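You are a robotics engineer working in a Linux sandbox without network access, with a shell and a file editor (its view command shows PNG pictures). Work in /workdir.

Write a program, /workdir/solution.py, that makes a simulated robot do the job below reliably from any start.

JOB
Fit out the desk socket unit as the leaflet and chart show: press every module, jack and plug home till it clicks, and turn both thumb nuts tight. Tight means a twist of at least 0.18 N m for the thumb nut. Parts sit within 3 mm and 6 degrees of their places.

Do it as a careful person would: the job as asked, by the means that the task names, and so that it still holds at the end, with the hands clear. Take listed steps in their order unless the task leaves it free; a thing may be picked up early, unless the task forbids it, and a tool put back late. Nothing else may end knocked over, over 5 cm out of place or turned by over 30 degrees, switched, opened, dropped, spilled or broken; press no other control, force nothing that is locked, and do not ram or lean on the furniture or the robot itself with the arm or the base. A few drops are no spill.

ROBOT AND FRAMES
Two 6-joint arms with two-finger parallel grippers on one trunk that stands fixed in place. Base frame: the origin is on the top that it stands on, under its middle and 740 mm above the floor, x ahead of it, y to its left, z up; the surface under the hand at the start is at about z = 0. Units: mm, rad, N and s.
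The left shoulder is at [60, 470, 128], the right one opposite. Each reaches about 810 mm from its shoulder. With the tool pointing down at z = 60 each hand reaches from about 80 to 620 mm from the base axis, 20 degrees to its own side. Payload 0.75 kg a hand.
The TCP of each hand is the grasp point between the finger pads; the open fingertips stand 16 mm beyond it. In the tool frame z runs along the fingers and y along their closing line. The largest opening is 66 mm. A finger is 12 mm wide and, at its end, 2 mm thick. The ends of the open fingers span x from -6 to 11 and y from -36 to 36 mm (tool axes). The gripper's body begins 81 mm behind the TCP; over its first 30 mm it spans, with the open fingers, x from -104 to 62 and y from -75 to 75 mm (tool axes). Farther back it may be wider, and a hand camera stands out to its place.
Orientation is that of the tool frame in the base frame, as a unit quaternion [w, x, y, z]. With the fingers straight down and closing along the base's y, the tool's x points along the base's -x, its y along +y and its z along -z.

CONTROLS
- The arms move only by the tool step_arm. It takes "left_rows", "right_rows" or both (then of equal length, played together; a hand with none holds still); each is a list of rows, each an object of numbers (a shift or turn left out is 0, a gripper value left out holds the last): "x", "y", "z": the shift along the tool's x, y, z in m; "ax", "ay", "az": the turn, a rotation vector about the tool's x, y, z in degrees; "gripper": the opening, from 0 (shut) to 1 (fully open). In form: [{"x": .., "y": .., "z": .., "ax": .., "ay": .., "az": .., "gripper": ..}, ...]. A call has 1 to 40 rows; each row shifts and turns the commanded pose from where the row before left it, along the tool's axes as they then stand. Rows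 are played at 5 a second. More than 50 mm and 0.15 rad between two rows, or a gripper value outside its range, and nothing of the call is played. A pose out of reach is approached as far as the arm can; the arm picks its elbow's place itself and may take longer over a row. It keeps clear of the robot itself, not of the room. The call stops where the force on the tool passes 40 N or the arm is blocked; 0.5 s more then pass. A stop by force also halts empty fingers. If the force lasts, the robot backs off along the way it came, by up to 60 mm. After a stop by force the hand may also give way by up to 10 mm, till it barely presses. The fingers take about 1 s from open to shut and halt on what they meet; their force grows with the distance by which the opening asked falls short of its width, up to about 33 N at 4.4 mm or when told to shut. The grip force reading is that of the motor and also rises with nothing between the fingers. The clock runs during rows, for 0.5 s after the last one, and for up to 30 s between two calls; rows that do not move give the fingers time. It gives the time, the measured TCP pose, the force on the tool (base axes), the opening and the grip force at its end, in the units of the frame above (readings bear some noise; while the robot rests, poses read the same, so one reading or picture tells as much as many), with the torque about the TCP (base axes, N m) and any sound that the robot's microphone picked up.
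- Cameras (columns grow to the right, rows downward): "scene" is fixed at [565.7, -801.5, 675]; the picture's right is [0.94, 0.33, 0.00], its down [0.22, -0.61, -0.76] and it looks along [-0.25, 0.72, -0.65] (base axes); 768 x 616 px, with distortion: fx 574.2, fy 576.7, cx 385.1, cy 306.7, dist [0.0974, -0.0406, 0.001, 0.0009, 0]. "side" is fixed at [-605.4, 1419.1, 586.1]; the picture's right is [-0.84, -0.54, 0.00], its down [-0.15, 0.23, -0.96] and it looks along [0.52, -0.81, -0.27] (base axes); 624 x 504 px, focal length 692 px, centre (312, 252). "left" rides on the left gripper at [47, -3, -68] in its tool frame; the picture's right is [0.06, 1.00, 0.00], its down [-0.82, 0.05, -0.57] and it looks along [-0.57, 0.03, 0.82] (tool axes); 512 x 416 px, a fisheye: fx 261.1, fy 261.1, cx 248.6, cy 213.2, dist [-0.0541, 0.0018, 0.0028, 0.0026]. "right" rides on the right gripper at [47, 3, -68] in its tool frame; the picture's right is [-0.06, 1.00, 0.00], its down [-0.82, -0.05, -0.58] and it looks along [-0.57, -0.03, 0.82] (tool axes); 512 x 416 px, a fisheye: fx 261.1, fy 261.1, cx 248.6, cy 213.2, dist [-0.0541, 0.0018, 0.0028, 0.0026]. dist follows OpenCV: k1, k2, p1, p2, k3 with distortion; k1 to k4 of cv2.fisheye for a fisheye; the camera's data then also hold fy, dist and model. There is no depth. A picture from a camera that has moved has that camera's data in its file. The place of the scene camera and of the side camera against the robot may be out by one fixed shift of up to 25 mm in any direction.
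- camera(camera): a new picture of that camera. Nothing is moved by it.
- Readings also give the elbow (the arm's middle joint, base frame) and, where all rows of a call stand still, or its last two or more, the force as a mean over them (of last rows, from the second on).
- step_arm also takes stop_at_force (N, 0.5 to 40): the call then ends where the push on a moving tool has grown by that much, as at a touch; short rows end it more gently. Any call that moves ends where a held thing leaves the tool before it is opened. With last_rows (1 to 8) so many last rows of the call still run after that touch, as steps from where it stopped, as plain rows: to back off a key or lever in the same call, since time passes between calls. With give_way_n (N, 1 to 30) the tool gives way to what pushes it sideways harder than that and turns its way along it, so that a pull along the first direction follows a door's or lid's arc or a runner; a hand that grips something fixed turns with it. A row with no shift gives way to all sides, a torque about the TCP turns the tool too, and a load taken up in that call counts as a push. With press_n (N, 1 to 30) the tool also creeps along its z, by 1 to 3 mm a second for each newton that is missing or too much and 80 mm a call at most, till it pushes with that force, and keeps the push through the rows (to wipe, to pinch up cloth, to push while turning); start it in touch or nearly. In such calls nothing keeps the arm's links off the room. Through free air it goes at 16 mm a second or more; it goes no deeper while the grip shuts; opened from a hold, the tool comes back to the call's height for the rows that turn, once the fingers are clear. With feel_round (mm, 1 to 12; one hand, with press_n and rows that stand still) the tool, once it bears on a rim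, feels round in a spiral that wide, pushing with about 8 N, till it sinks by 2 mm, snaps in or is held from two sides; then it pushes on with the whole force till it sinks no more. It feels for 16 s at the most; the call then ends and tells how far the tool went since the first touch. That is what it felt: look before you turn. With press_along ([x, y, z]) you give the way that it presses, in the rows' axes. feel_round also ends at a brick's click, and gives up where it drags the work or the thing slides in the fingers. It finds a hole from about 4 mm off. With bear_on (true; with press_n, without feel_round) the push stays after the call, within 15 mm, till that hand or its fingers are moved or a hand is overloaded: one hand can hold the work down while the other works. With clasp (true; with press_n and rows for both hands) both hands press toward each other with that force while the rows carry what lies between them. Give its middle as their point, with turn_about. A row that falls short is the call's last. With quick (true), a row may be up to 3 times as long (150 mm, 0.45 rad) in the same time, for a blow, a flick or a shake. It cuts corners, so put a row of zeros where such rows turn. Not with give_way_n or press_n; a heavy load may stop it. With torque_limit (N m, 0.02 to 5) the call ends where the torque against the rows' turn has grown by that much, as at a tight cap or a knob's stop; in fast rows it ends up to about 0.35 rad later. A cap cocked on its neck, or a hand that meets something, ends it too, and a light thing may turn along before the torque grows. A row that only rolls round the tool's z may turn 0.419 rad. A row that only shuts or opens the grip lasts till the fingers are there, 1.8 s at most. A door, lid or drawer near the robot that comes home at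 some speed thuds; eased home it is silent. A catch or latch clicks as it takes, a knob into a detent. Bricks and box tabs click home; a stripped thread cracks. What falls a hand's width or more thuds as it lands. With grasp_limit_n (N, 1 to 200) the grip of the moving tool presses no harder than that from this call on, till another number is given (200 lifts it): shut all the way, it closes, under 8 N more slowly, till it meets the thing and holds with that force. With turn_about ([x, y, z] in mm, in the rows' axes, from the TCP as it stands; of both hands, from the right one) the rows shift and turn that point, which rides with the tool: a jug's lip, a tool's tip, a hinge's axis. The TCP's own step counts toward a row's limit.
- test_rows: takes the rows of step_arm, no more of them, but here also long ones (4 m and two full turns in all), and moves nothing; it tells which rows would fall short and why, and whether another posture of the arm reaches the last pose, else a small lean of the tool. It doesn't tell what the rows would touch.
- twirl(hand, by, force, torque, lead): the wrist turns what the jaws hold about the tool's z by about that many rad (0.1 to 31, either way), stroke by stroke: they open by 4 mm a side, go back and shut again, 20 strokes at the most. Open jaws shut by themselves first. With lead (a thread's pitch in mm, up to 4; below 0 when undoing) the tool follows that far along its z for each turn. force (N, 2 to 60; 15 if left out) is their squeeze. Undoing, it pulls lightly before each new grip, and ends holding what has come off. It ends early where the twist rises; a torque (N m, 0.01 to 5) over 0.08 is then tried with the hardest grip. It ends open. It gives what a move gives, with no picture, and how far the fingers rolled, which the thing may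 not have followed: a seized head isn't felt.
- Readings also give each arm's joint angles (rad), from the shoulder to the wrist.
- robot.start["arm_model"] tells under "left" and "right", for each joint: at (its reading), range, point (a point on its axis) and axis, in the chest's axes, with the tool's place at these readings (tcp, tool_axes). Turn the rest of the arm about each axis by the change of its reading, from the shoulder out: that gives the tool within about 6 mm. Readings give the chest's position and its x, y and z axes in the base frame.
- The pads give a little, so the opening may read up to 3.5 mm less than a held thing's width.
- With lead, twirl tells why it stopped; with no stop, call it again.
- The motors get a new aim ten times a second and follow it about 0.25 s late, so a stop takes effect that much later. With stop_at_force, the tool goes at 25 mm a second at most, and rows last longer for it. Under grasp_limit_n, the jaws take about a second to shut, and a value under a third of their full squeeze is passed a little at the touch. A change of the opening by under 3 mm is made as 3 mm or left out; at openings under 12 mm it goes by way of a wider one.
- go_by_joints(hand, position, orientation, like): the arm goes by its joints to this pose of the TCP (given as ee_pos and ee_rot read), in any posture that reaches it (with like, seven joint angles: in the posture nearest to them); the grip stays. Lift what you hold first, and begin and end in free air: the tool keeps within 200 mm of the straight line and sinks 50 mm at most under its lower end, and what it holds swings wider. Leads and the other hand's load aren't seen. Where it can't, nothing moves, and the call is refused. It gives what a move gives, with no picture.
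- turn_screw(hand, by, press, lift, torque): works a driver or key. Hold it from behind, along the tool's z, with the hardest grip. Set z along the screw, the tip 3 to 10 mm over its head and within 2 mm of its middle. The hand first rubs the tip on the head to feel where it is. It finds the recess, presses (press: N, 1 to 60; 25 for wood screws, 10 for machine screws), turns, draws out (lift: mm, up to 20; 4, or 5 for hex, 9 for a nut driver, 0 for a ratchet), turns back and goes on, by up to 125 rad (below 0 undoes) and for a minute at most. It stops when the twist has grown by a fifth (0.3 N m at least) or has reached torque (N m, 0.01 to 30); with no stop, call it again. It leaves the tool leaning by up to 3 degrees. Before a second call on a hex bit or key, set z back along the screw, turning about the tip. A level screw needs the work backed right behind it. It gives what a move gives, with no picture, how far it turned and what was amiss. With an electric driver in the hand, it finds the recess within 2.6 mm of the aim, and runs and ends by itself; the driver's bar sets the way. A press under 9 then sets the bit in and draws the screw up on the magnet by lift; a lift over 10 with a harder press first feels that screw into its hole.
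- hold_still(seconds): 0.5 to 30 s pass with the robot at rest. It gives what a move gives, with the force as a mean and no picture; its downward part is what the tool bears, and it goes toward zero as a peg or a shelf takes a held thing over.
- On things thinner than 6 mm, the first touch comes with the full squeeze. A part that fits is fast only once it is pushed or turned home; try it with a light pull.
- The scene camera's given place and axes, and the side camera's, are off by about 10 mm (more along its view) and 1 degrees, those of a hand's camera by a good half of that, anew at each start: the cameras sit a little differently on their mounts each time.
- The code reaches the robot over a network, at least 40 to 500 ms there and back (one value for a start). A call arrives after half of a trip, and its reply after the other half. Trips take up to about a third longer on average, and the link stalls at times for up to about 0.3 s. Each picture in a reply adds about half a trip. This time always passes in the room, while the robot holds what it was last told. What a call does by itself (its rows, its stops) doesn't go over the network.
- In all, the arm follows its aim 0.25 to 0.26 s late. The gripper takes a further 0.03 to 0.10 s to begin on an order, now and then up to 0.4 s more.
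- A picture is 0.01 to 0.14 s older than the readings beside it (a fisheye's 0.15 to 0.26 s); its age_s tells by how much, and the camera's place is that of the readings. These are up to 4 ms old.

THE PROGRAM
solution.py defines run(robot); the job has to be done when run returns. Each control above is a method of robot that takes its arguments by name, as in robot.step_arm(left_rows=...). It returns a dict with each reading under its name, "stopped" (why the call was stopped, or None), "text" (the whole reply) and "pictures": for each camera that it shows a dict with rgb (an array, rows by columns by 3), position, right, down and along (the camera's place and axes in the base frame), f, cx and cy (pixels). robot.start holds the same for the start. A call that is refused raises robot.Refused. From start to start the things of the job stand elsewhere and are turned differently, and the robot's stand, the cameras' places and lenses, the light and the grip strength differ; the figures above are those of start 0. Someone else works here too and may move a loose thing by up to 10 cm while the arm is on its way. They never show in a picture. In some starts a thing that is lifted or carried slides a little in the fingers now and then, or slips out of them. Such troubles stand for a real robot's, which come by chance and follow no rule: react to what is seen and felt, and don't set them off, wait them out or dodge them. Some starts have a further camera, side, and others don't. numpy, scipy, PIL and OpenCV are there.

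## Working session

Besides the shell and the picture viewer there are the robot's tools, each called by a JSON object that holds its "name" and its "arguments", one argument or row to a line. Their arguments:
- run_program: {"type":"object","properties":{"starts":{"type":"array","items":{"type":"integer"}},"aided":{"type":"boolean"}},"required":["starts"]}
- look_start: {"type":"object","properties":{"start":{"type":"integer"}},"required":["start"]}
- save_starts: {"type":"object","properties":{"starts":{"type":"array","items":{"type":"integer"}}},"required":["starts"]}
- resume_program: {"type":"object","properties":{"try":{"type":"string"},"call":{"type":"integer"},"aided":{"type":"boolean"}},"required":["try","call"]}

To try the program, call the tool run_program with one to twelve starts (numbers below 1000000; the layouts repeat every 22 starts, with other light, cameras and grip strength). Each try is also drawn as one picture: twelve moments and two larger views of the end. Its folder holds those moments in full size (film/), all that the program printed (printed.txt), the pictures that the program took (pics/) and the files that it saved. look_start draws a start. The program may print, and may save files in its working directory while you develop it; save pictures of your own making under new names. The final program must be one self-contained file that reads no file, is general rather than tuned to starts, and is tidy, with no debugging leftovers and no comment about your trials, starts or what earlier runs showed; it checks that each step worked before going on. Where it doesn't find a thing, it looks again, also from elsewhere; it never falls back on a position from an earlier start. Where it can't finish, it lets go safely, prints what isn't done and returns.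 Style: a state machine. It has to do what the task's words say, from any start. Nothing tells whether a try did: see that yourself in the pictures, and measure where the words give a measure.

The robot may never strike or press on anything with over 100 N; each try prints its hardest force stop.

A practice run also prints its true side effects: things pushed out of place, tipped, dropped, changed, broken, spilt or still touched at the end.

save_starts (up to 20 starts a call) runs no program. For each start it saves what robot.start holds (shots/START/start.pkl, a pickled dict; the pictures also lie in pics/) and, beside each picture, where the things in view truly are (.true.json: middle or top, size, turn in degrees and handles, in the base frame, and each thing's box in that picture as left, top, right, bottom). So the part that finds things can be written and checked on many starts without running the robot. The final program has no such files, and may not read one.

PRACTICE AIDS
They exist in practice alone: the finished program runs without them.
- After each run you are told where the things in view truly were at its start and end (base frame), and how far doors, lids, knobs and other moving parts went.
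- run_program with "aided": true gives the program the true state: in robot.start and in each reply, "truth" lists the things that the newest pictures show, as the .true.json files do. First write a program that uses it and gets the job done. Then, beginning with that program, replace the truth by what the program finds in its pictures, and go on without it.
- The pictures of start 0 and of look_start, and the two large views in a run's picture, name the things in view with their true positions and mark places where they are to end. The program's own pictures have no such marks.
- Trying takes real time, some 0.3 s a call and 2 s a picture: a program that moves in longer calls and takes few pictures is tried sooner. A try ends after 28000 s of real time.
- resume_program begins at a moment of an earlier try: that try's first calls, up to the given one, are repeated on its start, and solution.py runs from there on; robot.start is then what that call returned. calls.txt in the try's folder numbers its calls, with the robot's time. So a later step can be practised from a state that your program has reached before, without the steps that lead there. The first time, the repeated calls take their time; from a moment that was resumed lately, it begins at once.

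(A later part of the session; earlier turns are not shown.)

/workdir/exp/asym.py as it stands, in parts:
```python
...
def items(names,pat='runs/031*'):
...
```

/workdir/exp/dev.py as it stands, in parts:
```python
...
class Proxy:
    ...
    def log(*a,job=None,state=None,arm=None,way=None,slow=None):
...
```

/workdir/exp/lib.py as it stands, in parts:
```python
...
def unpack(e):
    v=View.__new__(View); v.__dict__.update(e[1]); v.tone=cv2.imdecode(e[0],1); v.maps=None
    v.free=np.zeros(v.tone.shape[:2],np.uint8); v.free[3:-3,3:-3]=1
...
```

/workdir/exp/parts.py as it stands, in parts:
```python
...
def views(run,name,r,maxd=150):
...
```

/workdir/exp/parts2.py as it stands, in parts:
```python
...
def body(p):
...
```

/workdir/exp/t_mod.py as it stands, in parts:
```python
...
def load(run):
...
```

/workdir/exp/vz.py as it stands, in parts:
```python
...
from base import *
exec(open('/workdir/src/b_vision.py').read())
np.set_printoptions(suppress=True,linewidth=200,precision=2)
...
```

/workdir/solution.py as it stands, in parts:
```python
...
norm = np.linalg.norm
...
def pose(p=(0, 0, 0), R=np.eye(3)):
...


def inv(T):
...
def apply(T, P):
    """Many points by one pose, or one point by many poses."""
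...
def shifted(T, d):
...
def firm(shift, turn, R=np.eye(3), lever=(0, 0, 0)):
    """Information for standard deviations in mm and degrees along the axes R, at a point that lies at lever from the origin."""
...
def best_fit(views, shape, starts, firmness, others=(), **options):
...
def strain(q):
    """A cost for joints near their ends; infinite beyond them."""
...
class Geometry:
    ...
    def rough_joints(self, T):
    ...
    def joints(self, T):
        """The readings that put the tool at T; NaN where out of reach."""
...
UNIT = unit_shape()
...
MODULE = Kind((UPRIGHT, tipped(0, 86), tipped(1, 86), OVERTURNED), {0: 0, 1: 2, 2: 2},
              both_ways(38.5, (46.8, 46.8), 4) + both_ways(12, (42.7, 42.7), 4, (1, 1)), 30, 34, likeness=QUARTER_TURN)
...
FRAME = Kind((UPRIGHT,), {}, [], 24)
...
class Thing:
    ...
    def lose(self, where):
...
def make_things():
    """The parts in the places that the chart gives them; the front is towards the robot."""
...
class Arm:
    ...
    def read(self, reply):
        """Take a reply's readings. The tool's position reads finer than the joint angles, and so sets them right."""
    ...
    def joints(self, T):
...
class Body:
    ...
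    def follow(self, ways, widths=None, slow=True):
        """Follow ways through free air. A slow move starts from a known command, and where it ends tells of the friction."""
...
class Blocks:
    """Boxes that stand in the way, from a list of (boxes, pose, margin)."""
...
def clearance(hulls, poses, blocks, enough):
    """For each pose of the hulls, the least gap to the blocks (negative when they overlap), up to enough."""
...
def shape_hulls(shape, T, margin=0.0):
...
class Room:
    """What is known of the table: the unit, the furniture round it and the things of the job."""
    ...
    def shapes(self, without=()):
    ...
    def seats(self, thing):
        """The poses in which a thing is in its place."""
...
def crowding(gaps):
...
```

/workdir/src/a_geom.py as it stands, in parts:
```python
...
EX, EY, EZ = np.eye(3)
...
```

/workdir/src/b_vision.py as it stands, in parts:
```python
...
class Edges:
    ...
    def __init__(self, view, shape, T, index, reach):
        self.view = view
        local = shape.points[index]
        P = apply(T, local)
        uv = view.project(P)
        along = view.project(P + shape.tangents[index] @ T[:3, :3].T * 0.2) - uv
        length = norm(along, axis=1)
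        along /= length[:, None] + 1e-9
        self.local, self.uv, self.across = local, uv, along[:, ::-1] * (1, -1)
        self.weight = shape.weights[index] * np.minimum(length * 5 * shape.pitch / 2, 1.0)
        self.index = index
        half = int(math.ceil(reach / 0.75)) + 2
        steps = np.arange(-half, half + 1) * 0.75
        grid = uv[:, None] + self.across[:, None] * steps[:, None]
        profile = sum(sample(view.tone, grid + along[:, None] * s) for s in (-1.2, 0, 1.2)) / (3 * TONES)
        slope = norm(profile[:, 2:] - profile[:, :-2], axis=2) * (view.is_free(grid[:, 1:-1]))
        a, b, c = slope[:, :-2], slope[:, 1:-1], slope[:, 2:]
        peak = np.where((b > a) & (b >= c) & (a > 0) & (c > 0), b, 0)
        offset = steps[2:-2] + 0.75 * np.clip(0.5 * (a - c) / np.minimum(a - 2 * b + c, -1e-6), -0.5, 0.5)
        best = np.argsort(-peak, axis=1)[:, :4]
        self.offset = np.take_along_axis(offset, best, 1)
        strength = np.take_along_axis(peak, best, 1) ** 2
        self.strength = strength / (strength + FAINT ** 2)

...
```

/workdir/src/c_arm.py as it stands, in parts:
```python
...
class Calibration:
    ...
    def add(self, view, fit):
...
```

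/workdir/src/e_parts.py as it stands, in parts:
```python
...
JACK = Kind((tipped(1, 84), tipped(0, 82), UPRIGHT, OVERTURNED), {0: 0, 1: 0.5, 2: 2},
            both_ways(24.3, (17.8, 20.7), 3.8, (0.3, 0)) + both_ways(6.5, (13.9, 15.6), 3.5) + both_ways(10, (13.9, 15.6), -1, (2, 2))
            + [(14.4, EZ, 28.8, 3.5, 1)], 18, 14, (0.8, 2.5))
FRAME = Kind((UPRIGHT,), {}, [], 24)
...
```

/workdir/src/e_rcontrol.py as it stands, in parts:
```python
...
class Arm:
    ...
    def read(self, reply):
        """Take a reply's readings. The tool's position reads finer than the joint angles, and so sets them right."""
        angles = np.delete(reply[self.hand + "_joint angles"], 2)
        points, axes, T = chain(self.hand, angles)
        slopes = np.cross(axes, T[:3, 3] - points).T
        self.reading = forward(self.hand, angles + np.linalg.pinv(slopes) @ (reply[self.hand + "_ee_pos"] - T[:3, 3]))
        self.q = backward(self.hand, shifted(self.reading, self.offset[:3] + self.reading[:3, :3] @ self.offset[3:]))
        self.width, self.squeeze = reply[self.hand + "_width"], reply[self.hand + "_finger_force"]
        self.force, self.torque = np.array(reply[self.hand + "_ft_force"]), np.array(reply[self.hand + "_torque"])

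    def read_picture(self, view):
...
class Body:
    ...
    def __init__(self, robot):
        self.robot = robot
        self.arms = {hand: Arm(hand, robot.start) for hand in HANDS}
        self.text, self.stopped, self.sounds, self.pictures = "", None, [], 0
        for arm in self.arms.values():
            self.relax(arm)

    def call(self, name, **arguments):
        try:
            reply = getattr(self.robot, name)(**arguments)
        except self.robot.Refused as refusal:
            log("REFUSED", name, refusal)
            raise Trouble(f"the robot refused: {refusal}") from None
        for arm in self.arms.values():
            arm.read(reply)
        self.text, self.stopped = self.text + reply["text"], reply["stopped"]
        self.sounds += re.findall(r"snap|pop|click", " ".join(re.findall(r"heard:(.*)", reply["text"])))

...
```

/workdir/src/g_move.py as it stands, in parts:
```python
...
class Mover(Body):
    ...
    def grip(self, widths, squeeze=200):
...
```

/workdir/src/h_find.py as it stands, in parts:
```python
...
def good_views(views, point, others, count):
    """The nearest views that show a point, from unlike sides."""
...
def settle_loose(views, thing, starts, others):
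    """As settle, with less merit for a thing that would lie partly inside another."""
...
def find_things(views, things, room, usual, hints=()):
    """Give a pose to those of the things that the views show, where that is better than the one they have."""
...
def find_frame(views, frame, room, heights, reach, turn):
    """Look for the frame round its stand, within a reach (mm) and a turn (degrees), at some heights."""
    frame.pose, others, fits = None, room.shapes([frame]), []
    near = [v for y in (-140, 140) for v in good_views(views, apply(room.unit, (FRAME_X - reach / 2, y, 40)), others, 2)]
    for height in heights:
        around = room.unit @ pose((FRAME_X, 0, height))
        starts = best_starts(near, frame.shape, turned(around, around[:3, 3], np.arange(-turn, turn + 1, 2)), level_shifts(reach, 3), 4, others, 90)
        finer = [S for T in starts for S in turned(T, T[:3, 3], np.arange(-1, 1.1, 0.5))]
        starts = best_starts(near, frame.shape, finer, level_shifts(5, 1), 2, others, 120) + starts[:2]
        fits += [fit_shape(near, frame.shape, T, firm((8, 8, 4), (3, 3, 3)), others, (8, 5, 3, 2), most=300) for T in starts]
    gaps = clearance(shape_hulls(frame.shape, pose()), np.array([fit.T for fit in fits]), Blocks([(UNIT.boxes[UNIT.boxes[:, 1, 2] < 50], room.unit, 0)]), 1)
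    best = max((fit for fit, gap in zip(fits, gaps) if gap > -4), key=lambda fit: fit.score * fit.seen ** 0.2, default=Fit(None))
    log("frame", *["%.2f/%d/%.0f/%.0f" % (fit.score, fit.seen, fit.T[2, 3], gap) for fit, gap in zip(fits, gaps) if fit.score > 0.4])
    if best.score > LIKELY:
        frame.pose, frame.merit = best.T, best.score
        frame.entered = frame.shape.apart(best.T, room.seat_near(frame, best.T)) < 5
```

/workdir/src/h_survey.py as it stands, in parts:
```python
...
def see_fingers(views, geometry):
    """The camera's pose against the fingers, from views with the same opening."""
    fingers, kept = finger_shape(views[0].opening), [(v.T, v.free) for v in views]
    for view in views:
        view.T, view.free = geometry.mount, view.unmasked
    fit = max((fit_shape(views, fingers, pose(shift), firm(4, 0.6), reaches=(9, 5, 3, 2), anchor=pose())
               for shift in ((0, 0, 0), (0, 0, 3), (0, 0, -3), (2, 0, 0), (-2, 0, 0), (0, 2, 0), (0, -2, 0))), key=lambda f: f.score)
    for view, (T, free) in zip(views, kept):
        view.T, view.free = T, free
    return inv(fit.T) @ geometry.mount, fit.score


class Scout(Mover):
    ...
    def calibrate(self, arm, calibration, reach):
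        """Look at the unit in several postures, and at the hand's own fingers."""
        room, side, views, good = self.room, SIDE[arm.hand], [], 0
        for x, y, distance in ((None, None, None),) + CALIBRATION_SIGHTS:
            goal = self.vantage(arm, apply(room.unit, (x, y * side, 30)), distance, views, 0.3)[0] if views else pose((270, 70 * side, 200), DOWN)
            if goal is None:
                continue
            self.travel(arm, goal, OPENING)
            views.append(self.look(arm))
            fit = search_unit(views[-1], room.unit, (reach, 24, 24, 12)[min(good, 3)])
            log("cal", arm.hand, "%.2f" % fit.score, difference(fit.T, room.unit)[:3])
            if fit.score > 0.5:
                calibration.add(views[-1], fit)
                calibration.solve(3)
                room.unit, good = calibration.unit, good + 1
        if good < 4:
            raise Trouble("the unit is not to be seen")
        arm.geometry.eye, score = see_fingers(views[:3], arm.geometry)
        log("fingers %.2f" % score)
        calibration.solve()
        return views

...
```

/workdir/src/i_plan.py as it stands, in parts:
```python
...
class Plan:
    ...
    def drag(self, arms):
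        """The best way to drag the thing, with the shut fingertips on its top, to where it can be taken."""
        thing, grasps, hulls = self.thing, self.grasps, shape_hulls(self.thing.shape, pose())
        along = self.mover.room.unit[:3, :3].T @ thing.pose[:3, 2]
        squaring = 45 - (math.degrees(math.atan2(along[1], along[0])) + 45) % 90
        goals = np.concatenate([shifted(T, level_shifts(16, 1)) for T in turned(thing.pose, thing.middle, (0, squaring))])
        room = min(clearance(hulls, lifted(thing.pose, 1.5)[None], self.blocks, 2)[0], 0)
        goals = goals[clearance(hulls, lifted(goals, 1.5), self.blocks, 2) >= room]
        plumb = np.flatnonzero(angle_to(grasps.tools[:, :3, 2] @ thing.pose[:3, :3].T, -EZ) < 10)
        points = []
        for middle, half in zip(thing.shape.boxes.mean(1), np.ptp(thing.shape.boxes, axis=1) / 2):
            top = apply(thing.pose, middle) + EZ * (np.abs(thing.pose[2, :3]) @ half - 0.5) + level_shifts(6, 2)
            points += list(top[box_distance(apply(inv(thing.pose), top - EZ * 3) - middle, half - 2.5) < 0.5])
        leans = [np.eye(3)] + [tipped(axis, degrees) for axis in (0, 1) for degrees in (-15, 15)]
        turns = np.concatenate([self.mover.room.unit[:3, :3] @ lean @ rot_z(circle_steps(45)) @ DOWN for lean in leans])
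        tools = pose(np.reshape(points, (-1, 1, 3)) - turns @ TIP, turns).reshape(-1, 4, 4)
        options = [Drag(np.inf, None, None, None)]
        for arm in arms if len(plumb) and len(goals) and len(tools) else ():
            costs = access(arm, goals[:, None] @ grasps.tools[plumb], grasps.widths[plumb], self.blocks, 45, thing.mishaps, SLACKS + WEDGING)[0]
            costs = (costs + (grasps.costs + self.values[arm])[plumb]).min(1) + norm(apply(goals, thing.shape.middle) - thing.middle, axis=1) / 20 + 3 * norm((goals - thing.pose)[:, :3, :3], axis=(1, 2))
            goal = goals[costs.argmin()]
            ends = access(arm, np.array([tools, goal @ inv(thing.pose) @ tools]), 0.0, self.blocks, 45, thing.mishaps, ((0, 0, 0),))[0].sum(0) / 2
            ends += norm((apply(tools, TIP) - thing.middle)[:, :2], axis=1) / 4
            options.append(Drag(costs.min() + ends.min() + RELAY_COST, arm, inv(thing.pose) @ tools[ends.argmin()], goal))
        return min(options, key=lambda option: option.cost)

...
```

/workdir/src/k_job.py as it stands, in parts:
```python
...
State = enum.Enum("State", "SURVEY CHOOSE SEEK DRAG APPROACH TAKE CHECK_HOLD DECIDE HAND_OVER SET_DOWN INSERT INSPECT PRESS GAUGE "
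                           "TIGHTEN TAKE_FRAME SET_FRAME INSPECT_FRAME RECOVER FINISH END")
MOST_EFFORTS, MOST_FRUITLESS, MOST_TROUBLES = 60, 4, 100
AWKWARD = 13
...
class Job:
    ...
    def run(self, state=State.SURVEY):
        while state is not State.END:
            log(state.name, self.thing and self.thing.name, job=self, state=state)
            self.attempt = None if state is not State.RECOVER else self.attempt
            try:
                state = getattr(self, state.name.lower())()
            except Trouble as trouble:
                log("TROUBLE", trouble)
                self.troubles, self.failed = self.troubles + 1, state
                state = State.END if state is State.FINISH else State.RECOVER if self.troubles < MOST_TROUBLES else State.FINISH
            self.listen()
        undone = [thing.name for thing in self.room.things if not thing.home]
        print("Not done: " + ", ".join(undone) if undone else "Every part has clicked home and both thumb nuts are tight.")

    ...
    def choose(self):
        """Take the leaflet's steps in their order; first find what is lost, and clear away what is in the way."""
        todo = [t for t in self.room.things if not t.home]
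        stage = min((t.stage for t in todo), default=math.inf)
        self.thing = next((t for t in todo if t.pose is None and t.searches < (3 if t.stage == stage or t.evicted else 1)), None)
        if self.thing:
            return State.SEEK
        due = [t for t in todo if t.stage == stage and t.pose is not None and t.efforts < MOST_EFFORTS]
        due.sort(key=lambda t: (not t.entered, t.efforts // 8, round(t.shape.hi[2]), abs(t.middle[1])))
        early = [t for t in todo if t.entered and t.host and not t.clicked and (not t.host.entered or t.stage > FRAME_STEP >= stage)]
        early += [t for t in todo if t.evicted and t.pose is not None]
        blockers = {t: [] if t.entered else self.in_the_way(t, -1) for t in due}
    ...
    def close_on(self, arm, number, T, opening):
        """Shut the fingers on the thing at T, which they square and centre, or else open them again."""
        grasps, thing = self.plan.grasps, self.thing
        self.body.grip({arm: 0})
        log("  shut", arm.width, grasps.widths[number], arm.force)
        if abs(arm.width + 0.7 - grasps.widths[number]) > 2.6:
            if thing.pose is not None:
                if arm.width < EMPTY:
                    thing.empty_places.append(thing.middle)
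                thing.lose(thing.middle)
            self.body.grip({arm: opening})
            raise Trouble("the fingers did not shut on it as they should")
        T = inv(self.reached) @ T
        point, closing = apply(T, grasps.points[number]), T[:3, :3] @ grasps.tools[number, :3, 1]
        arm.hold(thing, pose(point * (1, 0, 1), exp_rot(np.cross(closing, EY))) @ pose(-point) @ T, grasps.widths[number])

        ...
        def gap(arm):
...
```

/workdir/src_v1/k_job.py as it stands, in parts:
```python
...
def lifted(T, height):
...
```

View /workdir/v/a.png

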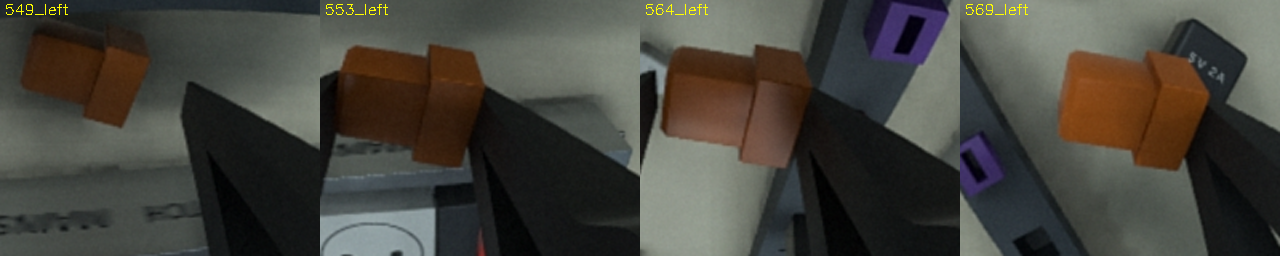

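```bash
cd /workdir; python - <<'E'
from exp.ed import *
sub('src/e_parts.py',"+ [(14.4, EZ, 28.8, 3.5, 1)], 18, 14, (0.8, 2.5))","+ [(14.4, EZ, 28.8, 3.5, 4)], 18, 14, (0.8, 2.5))")
sub('src/k_job.py','''        """Shut the fingers on the thing at T, which they square and centre, or else open them again."""
        grasps, thing = self.plan.grasps, self.thing
        self.body.grip({arm: 0})
''','''        """Shut the fingers on the thing at T, which they square and centre, or else open them again.

        A jack is held only lightly by its ends, as a fingertip can jam in its port."""
        grasps, thing = self.plan.grasps, self.thing
        self.body.grip({arm: 0}, 11 if thing.kind is JACK and abs(grasps.tools[number, 2, 1]) > 0.9 else 200)
''')
sub('src/k_job.py','''            except Trouble as trouble:
                log("TROUBLE", trouble)
                self.troubles, self.failed = self.troubles + 1, state
                state = State.END if state is State.FINISH else State.RECOVER if self.troubles < MOST_TROUBLES else State.FINISH
''','''            except Exception as trouble:
                log("TROUBLE", repr(trouble))
                print(f"{self.body.time:.0f} s, {state.name.lower()} {self.thing.name if self.thing else ''}: {trouble}")
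                self.troubles, self.failed = self.troubles + 1, state
                state = State.END if state is State.FINISH else State.RECOVER if self.troubles < MOST_TROUBLES else State.FINISH
''')
sub('src/k_job.py','''        todo = [t for t in self.room.things if not t.home]
        stage = min(''','''        if self.body.time > MOST_SECONDS:
            return State.FINISH
        todo = [t for t in self.room.things if not t.home]
        stage = min(''')
sub('src/k_job.py',"MOST_EFFORTS, MOST_FRUITLESS, MOST_TROUBLES = 60, 4, 100","MOST_EFFORTS, MOST_FRUITLESS, MOST_TROUBLES, MOST_SECONDS = 60, 4, 100, 6500")
sub('src/e_rcontrol.py','''self.text, self.stopped, self.sounds, self.pictures = "", None, [], 0''','''self.time, self.text, self.stopped, self.sounds, self.pictures = 0.0, "", None, [], 0''')
sub('src/e_rcontrol.py','''self.text, self.stopped = self.text + reply["text"], reply["stopped"]''','''self.time, self.text, self.stopped = reply["t"], self.text + reply["text"], reply["stopped"]''')
E
grep -n '"t"\|\[.t.\]' exp/dev.py exp/base.py | head -5 | cut -c1-200; cat src/0_head.py src/a_geom.py src/c_arm.py
```

```text
exp/dev.py:7:    def __init__(s,robot,n=0): s.r=robot; s.n=n; s.t=robot.start['t']; s.start=robot.start; s.Refused=robot.Refused; s.picn={}; s.truths=open('truth.pkl','wb')
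"""Fits out the desk socket unit: modules, jacks, top frame, thumb nuts, safety plug and charger, dongles.

The hands' cameras first look at the unit from several postures, which tells how the arms' readings err, and then at the
whole table, where each part is found by its colour and edges. A planner picks for each part the hand, the grasp and any
hand-over or regrasp that brings it upright over its seat; it is felt into the hole, pushed till it clicks and then looked at.
Job, at the end of the file, is the state machine."""
import collections
import contextlib
import enum
import itertools
import math
import re

import cv2
import numpy as np
from scipy.spatial.transform import Rotation

HANDS = ("left", "right")
EX, EY, EZ = np.eye(3)
norm = np.linalg.norm
rad = np.radians


# ---------------------------------------------------------------- poses (4 x 4, millimetres; also stacks of them)

def rot(axis, angle):
    R = np.zeros(np.shape(angle) + (3, 3))
    i, j = (axis + 1) % 3, (axis + 2) % 3
    R[..., axis, axis] = 1
    R[..., i, i] = R[..., j, j] = np.cos(angle)
    R[..., j, i] = np.sin(angle)
    R[..., i, j] = -R[..., j, i]
    return R


def rot_x(angle):
    return rot(0, angle)


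def rot_y(angle):
    return rot(1, angle)


def rot_z(angle):
    return rot(2, angle)


def exp_rot(v):
    return cv2.Rodrigues(np.asarray(v, float))[0]


def log_rot(R):
    axis = np.array([R[2, 1] - R[1, 2], R[0, 2] - R[2, 0], R[1, 0] - R[0, 1]]) / 2
    cosine = (np.trace(R) - 1) / 2
    if cosine < -0.999:
        return cv2.Rodrigues(np.ascontiguousarray(R))[0].ravel()
    return unit(axis) * math.atan2(norm(axis), cosine)


def pose(p=(0, 0, 0), R=np.eye(3)):
    T = np.zeros(np.broadcast_shapes(np.shape(p)[:-1], R.shape[:-2]) + (4, 4))
    T[..., :3, :3], T[..., :3, 3], T[..., 3, 3] = R, p, 1
    return T


def inv(T):
    R = np.swapaxes(T[..., :3, :3], -1, -2)
    return pose(-(R @ T[..., :3, 3:])[..., 0], R)


def apply(T, P):
    """Many points by one pose, or one point by many poses."""
    if T.ndim > 2:
        return T[..., :3, :3] @ np.asarray(P, float) + T[..., :3, 3]
    return np.asarray(P, float) @ T[:3, :3].T + T[:3, 3]


def shifted(T, d):
    return pose(T[..., :3, 3] + d, T[..., :3, :3])


def lifted(T, height):
    return shifted(T, EZ * height)


def backed(T, distance):
    return T @ pose((0, 0, -distance))


def nudged(T, x):
    """T shifted by x[:3] and turned about its own origin by x[3:], both in the outer axes."""
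    return pose(T[:3, 3] + x[:3], exp_rot(x[3:]) @ T[:3, :3])


def difference(A, B):
    """The nudge that takes B to A."""
    return np.r_[A[:3, 3] - B[:3, 3], log_rot(A[:3, :3] @ B[:3, :3].T)]


def unit(v):
    v = np.asarray(v, float)
    return v / (norm(v, axis=-1, keepdims=True) + 1e-12)


def angle_to(direction, axis):
    """Degrees between unit vectors and an axis."""
    return np.degrees(np.arccos(np.clip(direction @ axis, -1, 1)))


def circle_steps(degrees):
    return rad(np.arange(0, 360, degrees))


DOWN = np.diag([-1.0, 1.0, -1.0])


# ---------------------------------------------------------------- the arms' geometry and its errors

SIDE = {"left": 1, "right": -1}
UPPER, FOREARM, WRIST = np.array([60.0, 0, 300]), 300.0, 199.75
JOINT_LOW = np.array([-1.12, -1.70, 0.40, -2.95, 0.22, -3.0])
JOINT_HIGH = np.array([1.32, 1.17, 2.65, 2.95, 2.10, 3.0])
USUAL = np.array([0.6, 0.3, 1.3, 0, 1.5, 0])
ERROR_SD = np.r_[np.radians([1.0, 1.0, 1.0, 2.0, 2.0, 2.0]), np.radians([0.01, 0.1, 0.15, 0.4, 0.5, 1.0]), np.radians([0.2] * 6),
                 [4, 4, 4], np.radians([0.5] * 3), [3, 3, 3], np.radians([0.45] * 3)]


def shoulder(hand):
    return np.array([60.0, 470.0 * SIDE[hand], 128.0])


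def links(hand, q):
    """The poses of the upper arm, the forearm and the tool, for an arm without errors."""
    s, q = -SIDE[hand], np.moveaxis(q, -1, 0)
    upper = pose(shoulder(hand), rot_z(s * q[0]) @ rot_y(q[1]))
    forearm = upper @ pose(UPPER, rot_y(q[2]) @ rot_z(s * q[3]))
    return upper, forearm, forearm @ pose(EZ * FOREARM, rot_y(q[4])) @ pose(EZ * WRIST, rot_z(s * q[5]))


def forward(hand, q):
    return links(hand, q)[2]


def chain(hand, q):
    """A point on each joint's axis, the axes, and the tool's pose."""
    s, (upper, forearm, T) = -SIDE[hand], links(hand, q)
    foot, elbow, wrist = upper[:3, 3], forearm[:3, 3], T[:3, 3] - WRIST * T[:3, 2]
    return (np.array([foot, foot, elbow, wrist, wrist, wrist]),
            np.array([s * EZ, upper[:3, 1], upper[:3, 1], s * forearm[:3, 2], forearm[:3, 1], s * T[:3, 2]]), T)


def backward(hand, T):
    """The joint angles (elbow up, wrist bent down) for tool poses; NaN where out of reach."""
    s = -SIDE[hand]
    w = T[..., :3, 3] - T[..., :3, 2] * WRIST - shoulder(hand)
    upper, offset = math.hypot(UPPER[0], UPPER[2]), math.atan2(UPPER[0], UPPER[2])
    c = ((w * w).sum(-1) - upper ** 2 - FOREARM ** 2) / (2 * upper * FOREARM)
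    bend, swing = np.arccos(np.where(np.abs(c) > 1, np.nan, c)), np.arctan2(w[..., 1], w[..., 0])
    lean = np.arctan2(norm(w[..., :2], axis=-1), w[..., 2]) - np.arctan2(FOREARM * np.sin(bend), upper + FOREARM * c)
    M = rot_y(-lean - bend) @ rot_z(-swing) @ T[..., :3, :3]
    return np.stack([s * swing, lean - offset, bend + offset, s * np.arctan2(M[..., 1, 2], M[..., 0, 2]),
                     np.arccos(np.clip(M[..., 2, 2], -1, 1)), s * np.arctan2(M[..., 2, 1], -M[..., 2, 0])], -1)


def strain(q):
    """A cost for joints near their ends; infinite beyond them."""
    room = np.nan_to_num(np.minimum(q - JOINT_LOW, JOINT_HIGH - q), nan=-1)
    cost = 3 * np.exp(-np.maximum(room, 0) / (0.03, 0.05, 0.06, 0.1, 0.1, 0.08)).sum(-1)
    return np.where(room.min(-1) > 0, cost + 0.1 * np.nan_to_num(q[..., 3]) ** 2, np.inf)


def weight_torques(points, axes, T):
    """Roughly what the arm's own weight asks of each joint, in N m."""
    centres = np.array([0.3 * points[1] + 0.7 * points[2], 0.45 * points[2] + 0.55 * points[3], apply(T, (-10, 0, -110))])
    loads = np.array([0.8, 1.0, 0.9]) * 9.81e-3 * (np.arange(6)[:, None] <= (1, 2, 5))
    levers = (loads[:, :, None] * (centres - points[:, None])).sum(1)
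    return levers[:, 0] * axes[:, 1] - levers[:, 1] * axes[:, 0]


class Geometry:
    """Where an arm's camera and fingers truly are at given joint readings.

    The errors are each joint's offset, sag and scale, the stand's shift and turn, and those of the camera's mount.
    eye is the camera's pose against the fingers, as the camera itself sees them."""

    def __init__(self, hand, mount):
        self.hand, self.given_mount, self.eye = hand, mount, mount
        self.set_errors(np.zeros(len(ERROR_SD)))

    def set_errors(self, x):
        self.errors = x
        self.stand = nudged(pose(shoulder(self.hand)), x[18:24]) @ pose(-shoulder(self.hand))
        self.mount = nudged(self.given_mount, x[24:30])
        self.fingers = self.mount @ inv(self.eye)

    def joint_error(self, q):
        x = self.errors
        return x[:6] + x[6:12] * weight_torques(*chain(self.hand, q)) + x[12:18] * (q - USUAL)

    def tool(self, q):
        return self.stand @ forward(self.hand, q + self.joint_error(q)) @ self.fingers

    def rough_links(self, q):
        upper, forearm, T = links(self.hand, q + self.errors[:6] + self.errors[12:18] * (q - USUAL))
        return self.stand @ upper, self.stand @ forearm, self.stand @ T @ self.fingers

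    def rough_joints(self, T):
        q = backward(self.hand, inv(self.stand) @ T @ inv(self.fingers)) - self.errors[:6]
        return q - self.errors[12:18] * (q - USUAL)

    def joints(self, T):
        """The readings that put the tool at T; NaN where out of reach."""
        q = backward(self.hand, inv(self.stand) @ T @ inv(self.fingers))
        return q - self.joint_error(q - self.joint_error(q - self.errors[:6]))

    def slopes(self, q, about):
        """The tool's pose, and how each error nudges a thing that rides with the camera at the point about."""
        load = weight_torques(*chain(self.hand, q))
        points, axes, T = chain(self.hand, q + self.joint_error(q))
        points, axes, T = apply(self.stand, points), axes @ self.stand[:3, :3].T, self.stand @ T

        def turning(axes, points):
            return np.vstack([np.cross(axes, about - points).T, axes.T])

        joints, tool_axes = turning(axes, points), T[:3, :3].T
        return T, np.hstack([joints, joints * load, joints * (q - USUAL), np.eye(6)[:, :3], turning(np.eye(3), points[0]),
                             np.vstack([tool_axes.T, np.zeros((3, 3))]), turning(tool_axes, (T @ self.mount)[:3, 3])])


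def loosened(information, lever, shift, turn):
    """The information on a pose that remains if the camera, at lever from it, is unsure by shift (mm) and turn (degrees)."""
    spread = np.linalg.inv(firm(shift, turn, lever=lever))
    return np.linalg.inv(np.linalg.inv(information + 1e-6 * np.eye(6)) + spread)


class Calibration:
    """Learns the errors of both arms, and at first the unit's place, from views of the unit."""

    def __init__(self, geometries, unit_pose):
        self.geometries, self.unit, self.unit_free = geometries, unit_pose, True
        self.sightings = {hand: [] for hand in HANDS}

    def add(self, view, fit):
        information = loosened(fit.information * 0.25, view.T[:3, 3] - fit.T[:3, 3], 0.2, 0.06)
        kept = self.sightings[view.hand]
        kept.append((view.q, inv(view.T) @ fit.T, information))
        if len(kept) > 50:
            del kept[12]

    def solve(self, rounds=1):
        n = len(ERROR_SD)
        for _ in range(rounds):
            H = np.diag(np.r_[1 / ERROR_SD ** 2, 1 / ERROR_SD ** 2, np.full(3, 1e-4 if self.unit_free else 1e12)])
            g = -H @ np.r_[self.geometries["left"].errors, self.geometries["right"].errors, 0, 0, 0]
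            for k, hand in enumerate(HANDS):
                geometry, own = self.geometries[hand], np.r_[k * n:k * n + n, 2 * n:2 * n + 3]
                for q, seen, information in self.sightings[hand]:
                    T, J = geometry.slopes(q, self.unit[:3, 3])
                    J = np.c_[J, -np.eye(6)[:, (0, 1, 5)]]
                    r = difference(self.unit, T @ geometry.mount @ seen)
                    trust = 1 / (1 + r @ information @ r / 40)
                    H[np.ix_(own, own)] += J.T @ information @ J * trust
                    g[own] += J.T @ information @ r * trust
            step = np.linalg.solve(H, g)
            for k, hand in enumerate(HANDS):
                self.geometries[hand].set_errors(self.geometries[hand].errors + step[k * n:k * n + n])
            self.unit = nudged(self.unit, np.r_[step[-3:-1], 0, 0, 0, step[-1]])
```

```bash
cd /workdir; sed -n 1,168p src/d_things.py; sed -n 188,230p src/d_things.py; cat build.py
```

```text
# ---------------------------------------------------------------- the gripper

OPENING = 66.0
TIP = np.array([2.5, 0, 14.5])


def finger_section(z, width):
    """The x and y that a finger spans at a given z of the tool."""
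    back = TIP[2] - z
    inner = width / 2 + 0.1 * back
    return (-2.7 - 0.366 * min(back, 66), 7.7 + 0.19 * back if back < 54 else 26.0,
            inner, inner + min(2.0 + 0.32 * max(back, 0), 16.5))


def finger_shape(width):
    """The edges of both fingers that the hand's own camera sees."""
    shape = Shape(1.5)
    for side in (-1, 1):
        def at(x, z, out=0.0):
            return x, side * (width / 2 + 1.51 - 0.1 * z + out), z

        for a, b in (((7.6, 14.5), (-2.6, 14.5)), ((-2.6, 14.5), (-25.3, -47.6)), ((1.2, -3.9), (9.2, -44.7)),
                     ((9.2, -44.7), (18.1, -54.1)), ((15.8, -57.2), (-0.9, -57.1)), ((7.6, 14.5, 1.9), (13.2, -14.8, 9.8))):
            shape.edge(at(*a), at(*b), -side * EY)
        for x in (10.8, -1.3, -13.4):
            shape.outline([at(x + math.cos(a), -63.4 + math.sin(a)) for a in np.arange(8) * math.pi / 4], -side * EY)
    shape.solid((0, 0, -201), (1, 1, -200))
    return shape.done()


BODY_BOXES = np.array([[(-26, -76, -112), (26, 76, -77)], [(-106, -24, -138), (-56, 24, -81)], [(-60, -26, -132), (-20, 26, -97)],
                       [(24, -10, -92), (62, 10, -64)], [(-40, -36, -170), (28, 36, -105)], [(-36, -36, -232), (36, 36, -165)]], float)


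def surface(box, pitch):
    """Points on the faces of a box."""
    axes = [np.linspace(lo, hi, int((hi - lo) / pitch) + 2) for lo, hi in box.T]
    grid = np.stack(np.meshgrid(*axes), -1).reshape(-1, 3)
    return grid[((grid == box[0]) | (grid == box[1])).any(1)]


def finger_corners(widths, levels):
    """The eight corners of each piece of what the two fingers sweep between some openings, cut at the levels."""
    pieces = []
    for side, pair in itertools.product((-1, 1), zip(levels, levels[1:])):
        sections = [finger_section(z, min(widths))[:3] + finger_section(z, max(widths))[3:] for z in pair]
        pieces.append([(sections[k][i], side * sections[k][2 + j], pair[k]) for i, j, k in np.ndindex(2, 2, 2)])
    return np.array(pieces)


def strike_out(view, points):
    """Strike out the pixels that a convex solid fills, given by points on it in the camera's axes."""
    points = points[points[:, 2] > 0]
    if len(points):
        hull = cv2.convexHull(np.round(view.pixels(points)).astype(np.int32))
        cv2.fillConvexPoly(view.free, hull, 0)
        cv2.polylines(view.free, [hull], True, 0, 4)


def mask_own_fingers(view, mount, width):
    """Strike out the pixels that the hand's own fingers fill."""
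    levels = (14.5, 4, -8, -20, -30, -39, -40, -56, -75)
    for side in (-1, 1):
        for pair in zip(levels, levels[1:]):
            rings = []
            for z in pair:
                x0, x1, y0, y1 = finger_section(z, width)
                rings.append(surface(np.array([(x0, y0, z), (x1, y1 + 1, z)]), 8) * (1, side, 1))
            strike_out(view, apply(inv(mount), np.concatenate(rings)))


# ---------------------------------------------------------------- the unit and its parts, in the unit's axes

HOUSING_TOP, BAY, PITCH = 38.0, 44.3, 48.0
RACK_X, RACK_TOP = -110.0, 23.8
STUD_Y, STUD_TOP = 186.2, 62.1
FRAME_X, FRAME_WIDTH, STAND_TOP = 100.0, 58.2, 12.0
NUT_HEIGHT, NUT_TRAVEL = 13.8, 5.5


def bay_y(number):
    return PITCH * (4 - number)


def unit_shape():
    """The housing, the rack and the frame's stand, which are screwed to the table."""
    shape = Shape(3)
    shape.block(60, 405.2, 0, HOUSING_TOP, skip=("-z",), solid=False)
    shape.solid((-30, -202.6, 0), (30, 202.6, 4))
    for number in range(1, 8):
        shape.rectangle(0, bay_y(number), HOUSING_TOP, BAY, BAY)
        if number < 7:
            shape.solid((-30, bay_y(number + 1) + BAY / 2, 0), (30, bay_y(number) - BAY / 2, HOUSING_TOP))
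    for side in (-1, 1):
        for lo, hi in (((BAY / 2, -202.6, 0), (30, 202.6, HOUSING_TOP)), ((-30, bay_y(1) + BAY / 2, 0), (30, 202.6, HOUSING_TOP)),
                       ((-12, 202, 0), (12, 226, 5))):
            shape.solid(*np.sort(np.array([lo, hi]) * (side, side, 1), axis=0))
        shape.solid(*np.sort(np.array([(RACK_X - 12, 245 * side, 0), (RACK_X + 12, 269 * side, 5)]), axis=0))
        shape.cylinder(0, side * STUD_Y, HOUSING_TOP, STUD_TOP, 4.8, rims=(1,))
    shape.solid((FRAME_X - 26, -172, 0), (FRAME_X + 26, 172, 5))
    for side in (-1, 1):
        shape.solid((FRAME_X - 26, side * 135 - 7, 0), (FRAME_X + 26, side * 135 + 7, STAND_TOP))
        shape.solid((FRAME_X - 12, side * 184 - 12, 0), (FRAME_X + 12, side * 184 + 12, 5))
    shape.box((RACK_X - 16, -245, 0), (RACK_X + 16, 245, RACK_TOP), skip=("-z",))
    for k in range(4):
        shape.rectangle(RACK_X, 75 + 50 * k, RACK_TOP, 15.6, 16.9)
    shape.rectangle(RACK_X, -30, RACK_TOP, 5.6, 14.5)
    for y in (-132.8, -151.8, -207.8, -226.8):
        shape.circle(RACK_X, y, RACK_TOP, 5.5)
    return shape.done()


def solid_shape(boxes):
    """A shape that only stands in the way."""
    shape = Shape(1000)
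    for lo, hi in boxes:
        shape.box(lo, hi)
    return shape.done()


def board_shape(width, length):
    """A leaning board: x runs up its face and z stands out of it."""
    shape = Shape(4)
    shape.edge((0, -width / 2, 0), (0, width / 2, 0), EZ)
    for side in (-1, 1):
        shape.edge((0, side * width / 2, 0), (length * 0.6, side * width / 2, 0), EZ)
    shape.solid((-2, -width / 2 - 3, -120), (length, width / 2 + 3, 3), inset=4)
    return shape.done()


def frame_shape():
    shape = Shape(3)
    shape.block(FRAME_WIDTH, 406, 0, 10, skip=("-z",), solid=False)
    shape.rectangle(0, 0, 10, 47.9, 336)
    for side in (-1, 1):
        shape.circle(0, side * STUD_Y, 10, 6, weight=2)
        for lo, hi in (((24, -203, 0), (29.1, 203, 10)), ((-29.1, 168, 0), (29.1, 203, 10))):
            shape.solid(*np.sort(np.array([lo, hi]) * (side, side, 1), axis=0))
    return shape.done()


def module_shape(face):
    shape = Shape(2.5)
    shape.block(42.7, 42.7, 2, 30, skip=("+z",), solid=False)
    shape.solid((-21.4, -21.4, 0), (21.4, 21.4, 30))
    shape.cores[-1][0, 2] = 2.2
    shape.block(46.8, 46.8, 30, 42)
    x, y, sx, sy = {"socket": (0, 9.5, 4.6, 4.6), "usb": (11.5, 0, 5.1, 12.5), "carrier": (11.5, 0, 15.3, 16.8),
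                    "rocker": (0, 0, 23.4, 16.6), "blank": (0, 0, 0, 0)}[face]
    shape.rocker, grid = face == "rocker", level_shifts(17, 1.2)
    beyond = (np.abs(np.abs(grid[:, :2]) - (x, y)) - (sx / 2, sy / 2)).max(1)
    shape.faces = [(EZ, grid[beyond > 2 + 4 * shape.rocker] + EZ * 42, grid[beyond < -1.2] + EZ * (42 + 3.5 * shape.rocker))]
    shape.faces += [(R[:, 2], (level_shifts(12, 2) + EZ * 21.4) @ R.T + EZ * 16, grid[:0]) for R in rot_z(circle_steps(90)) @ rot_y(rad(90))]
    for side in (-1, 1):
        if face == "socket":
            shape.circle(0, y * side, 42, sx)
        elif face in ("usb", "carrier"):
            shape.rectangle(x * side, 0, 42, sx, sy)
    if face == "socket":
        shape.circle(0, 0, 42, 38.2, weight=0.6)
    if shape.rocker:
        shape.rectangle(0, 0, 45.5, sx, sy, 0.4)
        shape.solid((-sx / 2, -sy / 2, 42), (sx / 2, sy / 2, 48), inset=2.9)
    return shape.done()




def with_pins(shape, length):
    for y in (-9.5, 9.5):
        shape.cylinder(0, y, 1.5, length, 3.7, rims=())
        shape.edge((0, y - 1, 0), (0, y + 1, 0), EX, -EX)
        shape.solid((-1, y - 1, 0), (1, y + 1, 2))
    return shape.done()


def charger_shape():
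    shape = Shape(2)
    shape.block(22.6, 35.8, 19.5, 62.8, radius=3)
    return with_pins(shape, 19.5)


def plug_shape():
    shape = Shape(2)
    shape.cylinder(0, 0, 17.9, 20.5, 35.7)
    shape.block(5.8, 23.6, 19, 35, skip=("-z",), radius=1.5)
    return with_pins(shape, 17.9)


def nut_shape():
    """A disc on a narrow collar."""
    shape = Shape(1.5)
    shape.cylinder(0, 0, 4, NUT_HEIGHT, 24.7)
    shape.cylinder(0, 0, 0, 4, 16)
    shape.circle(0, 0, NUT_HEIGHT, 6.1, weight=2)
    shape.circle(0, 0, 0, 6.1, weight=2, up=-1)
    return shape.done()


UNIT = unit_shape()
BOARDS = ((board_shape(420, 310), 215), (board_shape(340, 220), -210))
BOARD_LEAN = rad(59)
"""python build.py final|dev [resume] : writes solution.py"""
import sys,glob,re
mode=sys.argv[1]
if mode=='dev':
    extra=sys.argv[2] if len(sys.argv)>2 else ''
    open('solution.py','w').write("import sys; sys.path.insert(0,'/workdir/exp')\nimport dev\nfrom lib import *\ndef run(robot): dev.run(robot%s)\n"%(','+extra if extra else ''))
else:
    text=open('src/0_head.py').read()+''.join(open(f).read() for f in sorted(glob.glob('src/[a-y]_*.py')))
    text=''.join(l for l in text.splitlines(True) if not re.match(r'\s*(log|show)\(',l))
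    compile(text,'solution.py','exec')
    open('solution.py','w').write(text); print(len(text.splitlines()),'lines')
```

```bash
cd /workdir; grep -n "s\.t *=" exp/dev.py | cut -c1-220; python - <<'E'
from exp.ed import *
sub('src/c_arm.py',"self.geometries, self.unit, self.unit_free = geometries, unit_pose, True","self.geometries, self.unit = geometries, unit_pose")
sub('src/c_arm.py',"np.full(3, 1e-4 if self.unit_free else 1e12)","np.full(3, 1e-4)")
sub('src/c_arm.py','''Learns the errors of both arms, and at first the unit's place''','''Learns the errors of both arms, and the unit's place''')
sub('src/c_arm.py','''        kept = self.sightings[view.hand]
        kept.append((view.q, inv(view.T) @ fit.T, information))
        if len(kept) > 50:
            del kept[12]
''','''        self.sightings[view.hand].append((view.q, inv(view.T) @ fit.T, information))
''')
E
grep -n "unit_free\|Calibration(" src/*.py; cat > exp/lint.py <<'E'
import ast,collections,builtins
src=open('/workdir/solution.py').read(); tree=ast.parse(src)
loads=collections.Counter(); aloads=collections.Counter(); astores={}
for n in ast.walk(tree):
    if isinstance(n,ast.Name) and isinstance(n.ctx,ast.Load): loads[n.id]+=1
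    if isinstance(n,ast.Attribute):
        if isinstance(n.ctx,ast.Load): aloads[n.attr]+=1
        else: astores[n.attr]=n.lineno
top=set()
for n in tree.body:
    if isinstance(n,(ast.FunctionDef,ast.ClassDef)): top.add(n.name)
    elif isinstance(n,(ast.Import,ast.ImportFrom)): top|={a.asname or a.name for a in n.names}
    else: top|={m.id for m in ast.walk(n) if isinstance(m,ast.Name) and isinstance(m.ctx,ast.Store)}
print('unused top',[t for t in top if not loads[t]])
print('unused attrs',[(a,l) for a,l in astores.items() if not aloads[a]])
for c in tree.body:
    fs=[c] if isinstance(c,ast.FunctionDef) else [f for f in getattr(c,'body',[]) if isinstance(f,ast.FunctionDef)] if isinstance(c,ast.ClassDef) else []
    for f in fs:
        if f is not c and not aloads[f.name] and not f.name.startswith('__') and c.name!='Job': print('unused method',c.name,f.name)
        st={m.id for m in ast.walk(f) if isinstance(m,ast.Name) and isinstance(m.ctx,ast.Store)}|{a.arg for m in ast.walk(f) if isinstance(m,ast.arguments) for a in m.args+m.kwonlyargs+[x for x in (m.vararg,m.kwarg) if x]}
        st|={m.name for m in ast.walk(f) if isinstance(m,(ast.FunctionDef,ast.ExceptHandler)) and m is not f and m.name}
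        ld={m.id for m in ast.walk(f) if isinstance(m,ast.Name) and isinstance(m.ctx,ast.Load)}
        if st-ld-{'_','self'}: print('unused local',f.name,st-ld-{'_','self'})
        if ld-st-top-set(dir(builtins)): print('UNDEFINED',f.name,ld-st-top-set(dir(builtins)))
print('longest',sorted(map(len,src.splitlines()))[-5:], sum(len(l)>150 for l in src.splitlines()))
E
python build.py final; python exp/lint.py
```

```text
7:    def __init__(s,robot,n=0): s.r=robot; s.n=n; s.t=robot.start['t']; s.start=robot.start; s.Refused=robot.Refused; s.picn={}; s.truths=open('truth.pkl','wb')
11:            s.n+=1; r=f(**k); s.t=r.get('t',s.t) or s.t
src/h_survey.py:71:        calibration = Calibration({hand: arm.geometry for hand, arm in self.arms.items()}, room.unit)
2937 lines
unused top ['run']
unused attrs [('index', 369), ('squeeze', 1055), ('force', 1056), ('torque', 1056)]
unused local calibrate {'score'}
longest [150, 150, 153, 156, 203] 3
```

```bash
cd /workdir; python - <<'E'
from exp.ed import *
sub('src/e_rcontrol.py','''        self.width, self.squeeze = reply[self.hand + "_width"], reply[self.hand + "_finger_force"]
        self.force, self.torque = np.array(reply[self.hand + "_ft_force"]), np.array(reply[self.hand + "_torque"])
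''','''        self.width = reply[self.hand + "_width"]
        self.squeeze, self.force, self.torque = (np.array(reply[self.hand + k]) for k in ("_finger_force", "_ft_force", "_torque"))  # dev
''')
sub('src/e_rcontrol.py','self.time, self.text, self.stopped = reply["t"], self.text','self.time, self.text, self.stopped = reply.get("t") or self.time, self.text')
sub('src/b_vision.py',"        self.index = index\n","")
sub('src/h_survey.py',"    return inv(fit.T) @ geometry.mount, fit.score\n","    return inv(fit.T) @ geometry.mount\n")
sub('src/h_survey.py','''        arm.geometry.eye, score = see_fingers(views[:3], arm.geometry)
        log("fingers %.2f" % score)
''','''        arm.geometry.eye = see_fingers(views[:3], arm.geometry)
''')
sub('src/i_plan.py','''            costs = (costs + (grasps.costs + self.values[arm])[plumb]).min(1) + norm(apply(goals, thing.shape.middle) - thing.middle, axis=1) / 20 + 3 * norm((goals - thing.pose)[:, :3, :3], axis=(1, 2))
''','''            costs = (costs + (grasps.costs + self.values[arm])[plumb]).min(1) + 3 * norm((goals - thing.pose)[:, :3, :3], axis=(1, 2))
            costs += norm(apply(goals, thing.shape.middle) - thing.middle, axis=1) / 20
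''')
sub('src/h_find.py','''    gaps = clearance(shape_hulls(frame.shape, pose()), np.array([fit.T for fit in fits]), Blocks([(UNIT.boxes[UNIT.boxes[:, 1, 2] < 50], room.unit, 0)]), 1)
''','''    below_studs = Blocks([(UNIT.boxes[UNIT.boxes[:, 1, 2] < 50], room.unit, 0)])
    gaps = clearance(shape_hulls(frame.shape, pose()), np.array([fit.T for fit in fits]), below_studs, 1)
''')
sub('build.py',"if not re.match(r'\\s*(log|show)\\(',l))","if not re.match(r'\\s*(log|show)\\(',l) and not l.rstrip().endswith('# dev'))")
E
python build.py final; python exp/lint.py; awk 'length>148 {print FILENAME": "FNR": "$0}' solution.py | cut -c1-220; grep -n "# " solution.py | grep -v -- "-----" | cut -c1-170; grep -n "self.squeeze\|\.force\b\|\.torque\b" solution.py
```

```text
2937 lines
unused top ['run']
unused attrs []
longest [148, 149, 150, 150, 153] 1
solution.py: 1763:         fits = [(settle_loose(good_views(views, apply(T, t.shape.middle) + EZ * 6, others, 4), t, [T], others), t) for T, t in known if T is not None]
solution.py: 2711:             costs = strain(q) + strain(arm.geometry.rough_joints(lifted(tools, 30))) + crowding(gaps) + 0.1 * np.nan_to_num(np.abs(q - arm.q)).sum(1)
solution.py: 2862:             body.follow({arm: [arm.joints(shifted(arm.tool, (EZ * (FRAME.depth + 2) - gap(arm)) * k / 4)) for k in range(1, 5)] for arm in self.arms})
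solution.py: 2886:             fit = best_fit([view], frame.shape, lifted(seat, np.array([[0], [3], [7]])), firm((0.5, 0.5, 2), 0.7, lever=hole), self.room.shapes([frame]))
497:# Red less green, blue less green and brightness, in logarithmic tones against the table's: each a mean and a spread.
1822:# How a held thing may have slipped: a little, far, or askew between the pads. For each, the turns to try (degrees about
1823:# the tool's axes), the shifts' reach, how many fits, how far they may twist, and by how much they have to be better.
2057:# The room on each side of a thing that the fingers need, by how much they open beyond it, and the cost.
2058:# Between close walls they wedge, and sink only as they shut.
```

```bash
cd /workdir; python - <<'E'
from exp.ed import *
sub('src/h_find.py','''        fits = [(settle_loose(good_views(views, apply(T, t.shape.middle) + EZ * 6, others, 4), t, [T], others), t) for T, t in known if T is not None]
''','''        fits = [(settle_loose(good_views(views, apply(T, t.shape.middle) + EZ * 6, others, 4), t, [T], others), t)
                for T, t in known if T is not None]
''')
sub('src/k_job.py','''            costs = strain(q) + strain(arm.geometry.rough_joints(lifted(tools, 30))) + crowding(gaps) + 0.1 * np.nan_to_num(np.abs(q - arm.q)).sum(1)
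''','''            costs = strain(q) + strain(arm.geometry.rough_joints(lifted(tools, 30))) + crowding(gaps)
            costs += 0.1 * np.nan_to_num(np.abs(q - arm.q)).sum(1)
''')
sub('src/k_job.py','''            body.follow({arm: [arm.joints(shifted(arm.tool, (EZ * (FRAME.depth + 2) - gap(arm)) * k / 4)) for k in range(1, 5)] for arm in self.arms})
''','''            body.follow({arm: [arm.joints(shifted(arm.tool, (EZ * (FRAME.depth + 2) - gap(arm)) * k / 4)) for k in range(1, 5)]
                         for arm in self.arms})
''')
sub('src/k_job.py','''            fit = best_fit([view], frame.shape, lifted(seat, np.array([[0], [3], [7]])), firm((0.5, 0.5, 2), 0.7, lever=hole), self.room.shapes([frame]))
''','''            starts = lifted(seat, np.array([[0], [3], [7]]))
            fit = best_fit([view], frame.shape, starts, firm((0.5, 0.5, 2), 0.7, lever=hole), self.room.shapes([frame]))
''')
E
cat > exp/t110b.py <<'E'
from exp.lib import *
room=Room(make_things()); room.unit=pose((345,-15,0)); room.unexplored=[]
T={t.name:t for t in room.things}
for t in room.things:
    if t.kind is MODULE: t.pose,t.home=room.seats(t)[0],True
vs=[unpack(e) for e in pickle.load(open('v/110.pkl','rb'))]
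g=T['green jack']; g.offered=True
for vv in ([vs[0],vs[3]],[vs[0],vs[7]]):
    g.lose(np.array([235,110,20.])); g.empty_places=[np.array([235,110,20.])]
    find_things(vv,[g],room,False); print(g.merit,g.middle,g.entered)
E
python exp/t110b.py; python build.py final; python exp/lint.py; cp solution.py old/solution_1700.py; rm -rf old/src_1700; cp -r src old/src_1700; python -c "import solution"
```

```text
0.8203386531325635 [235.3  110.    20.59] False
0.8491413554162316 [235.24 110.    20.35] False
2941 lines
unused top ['run']
unused attrs []
longest [146, 147, 147, 148, 148] 0
```

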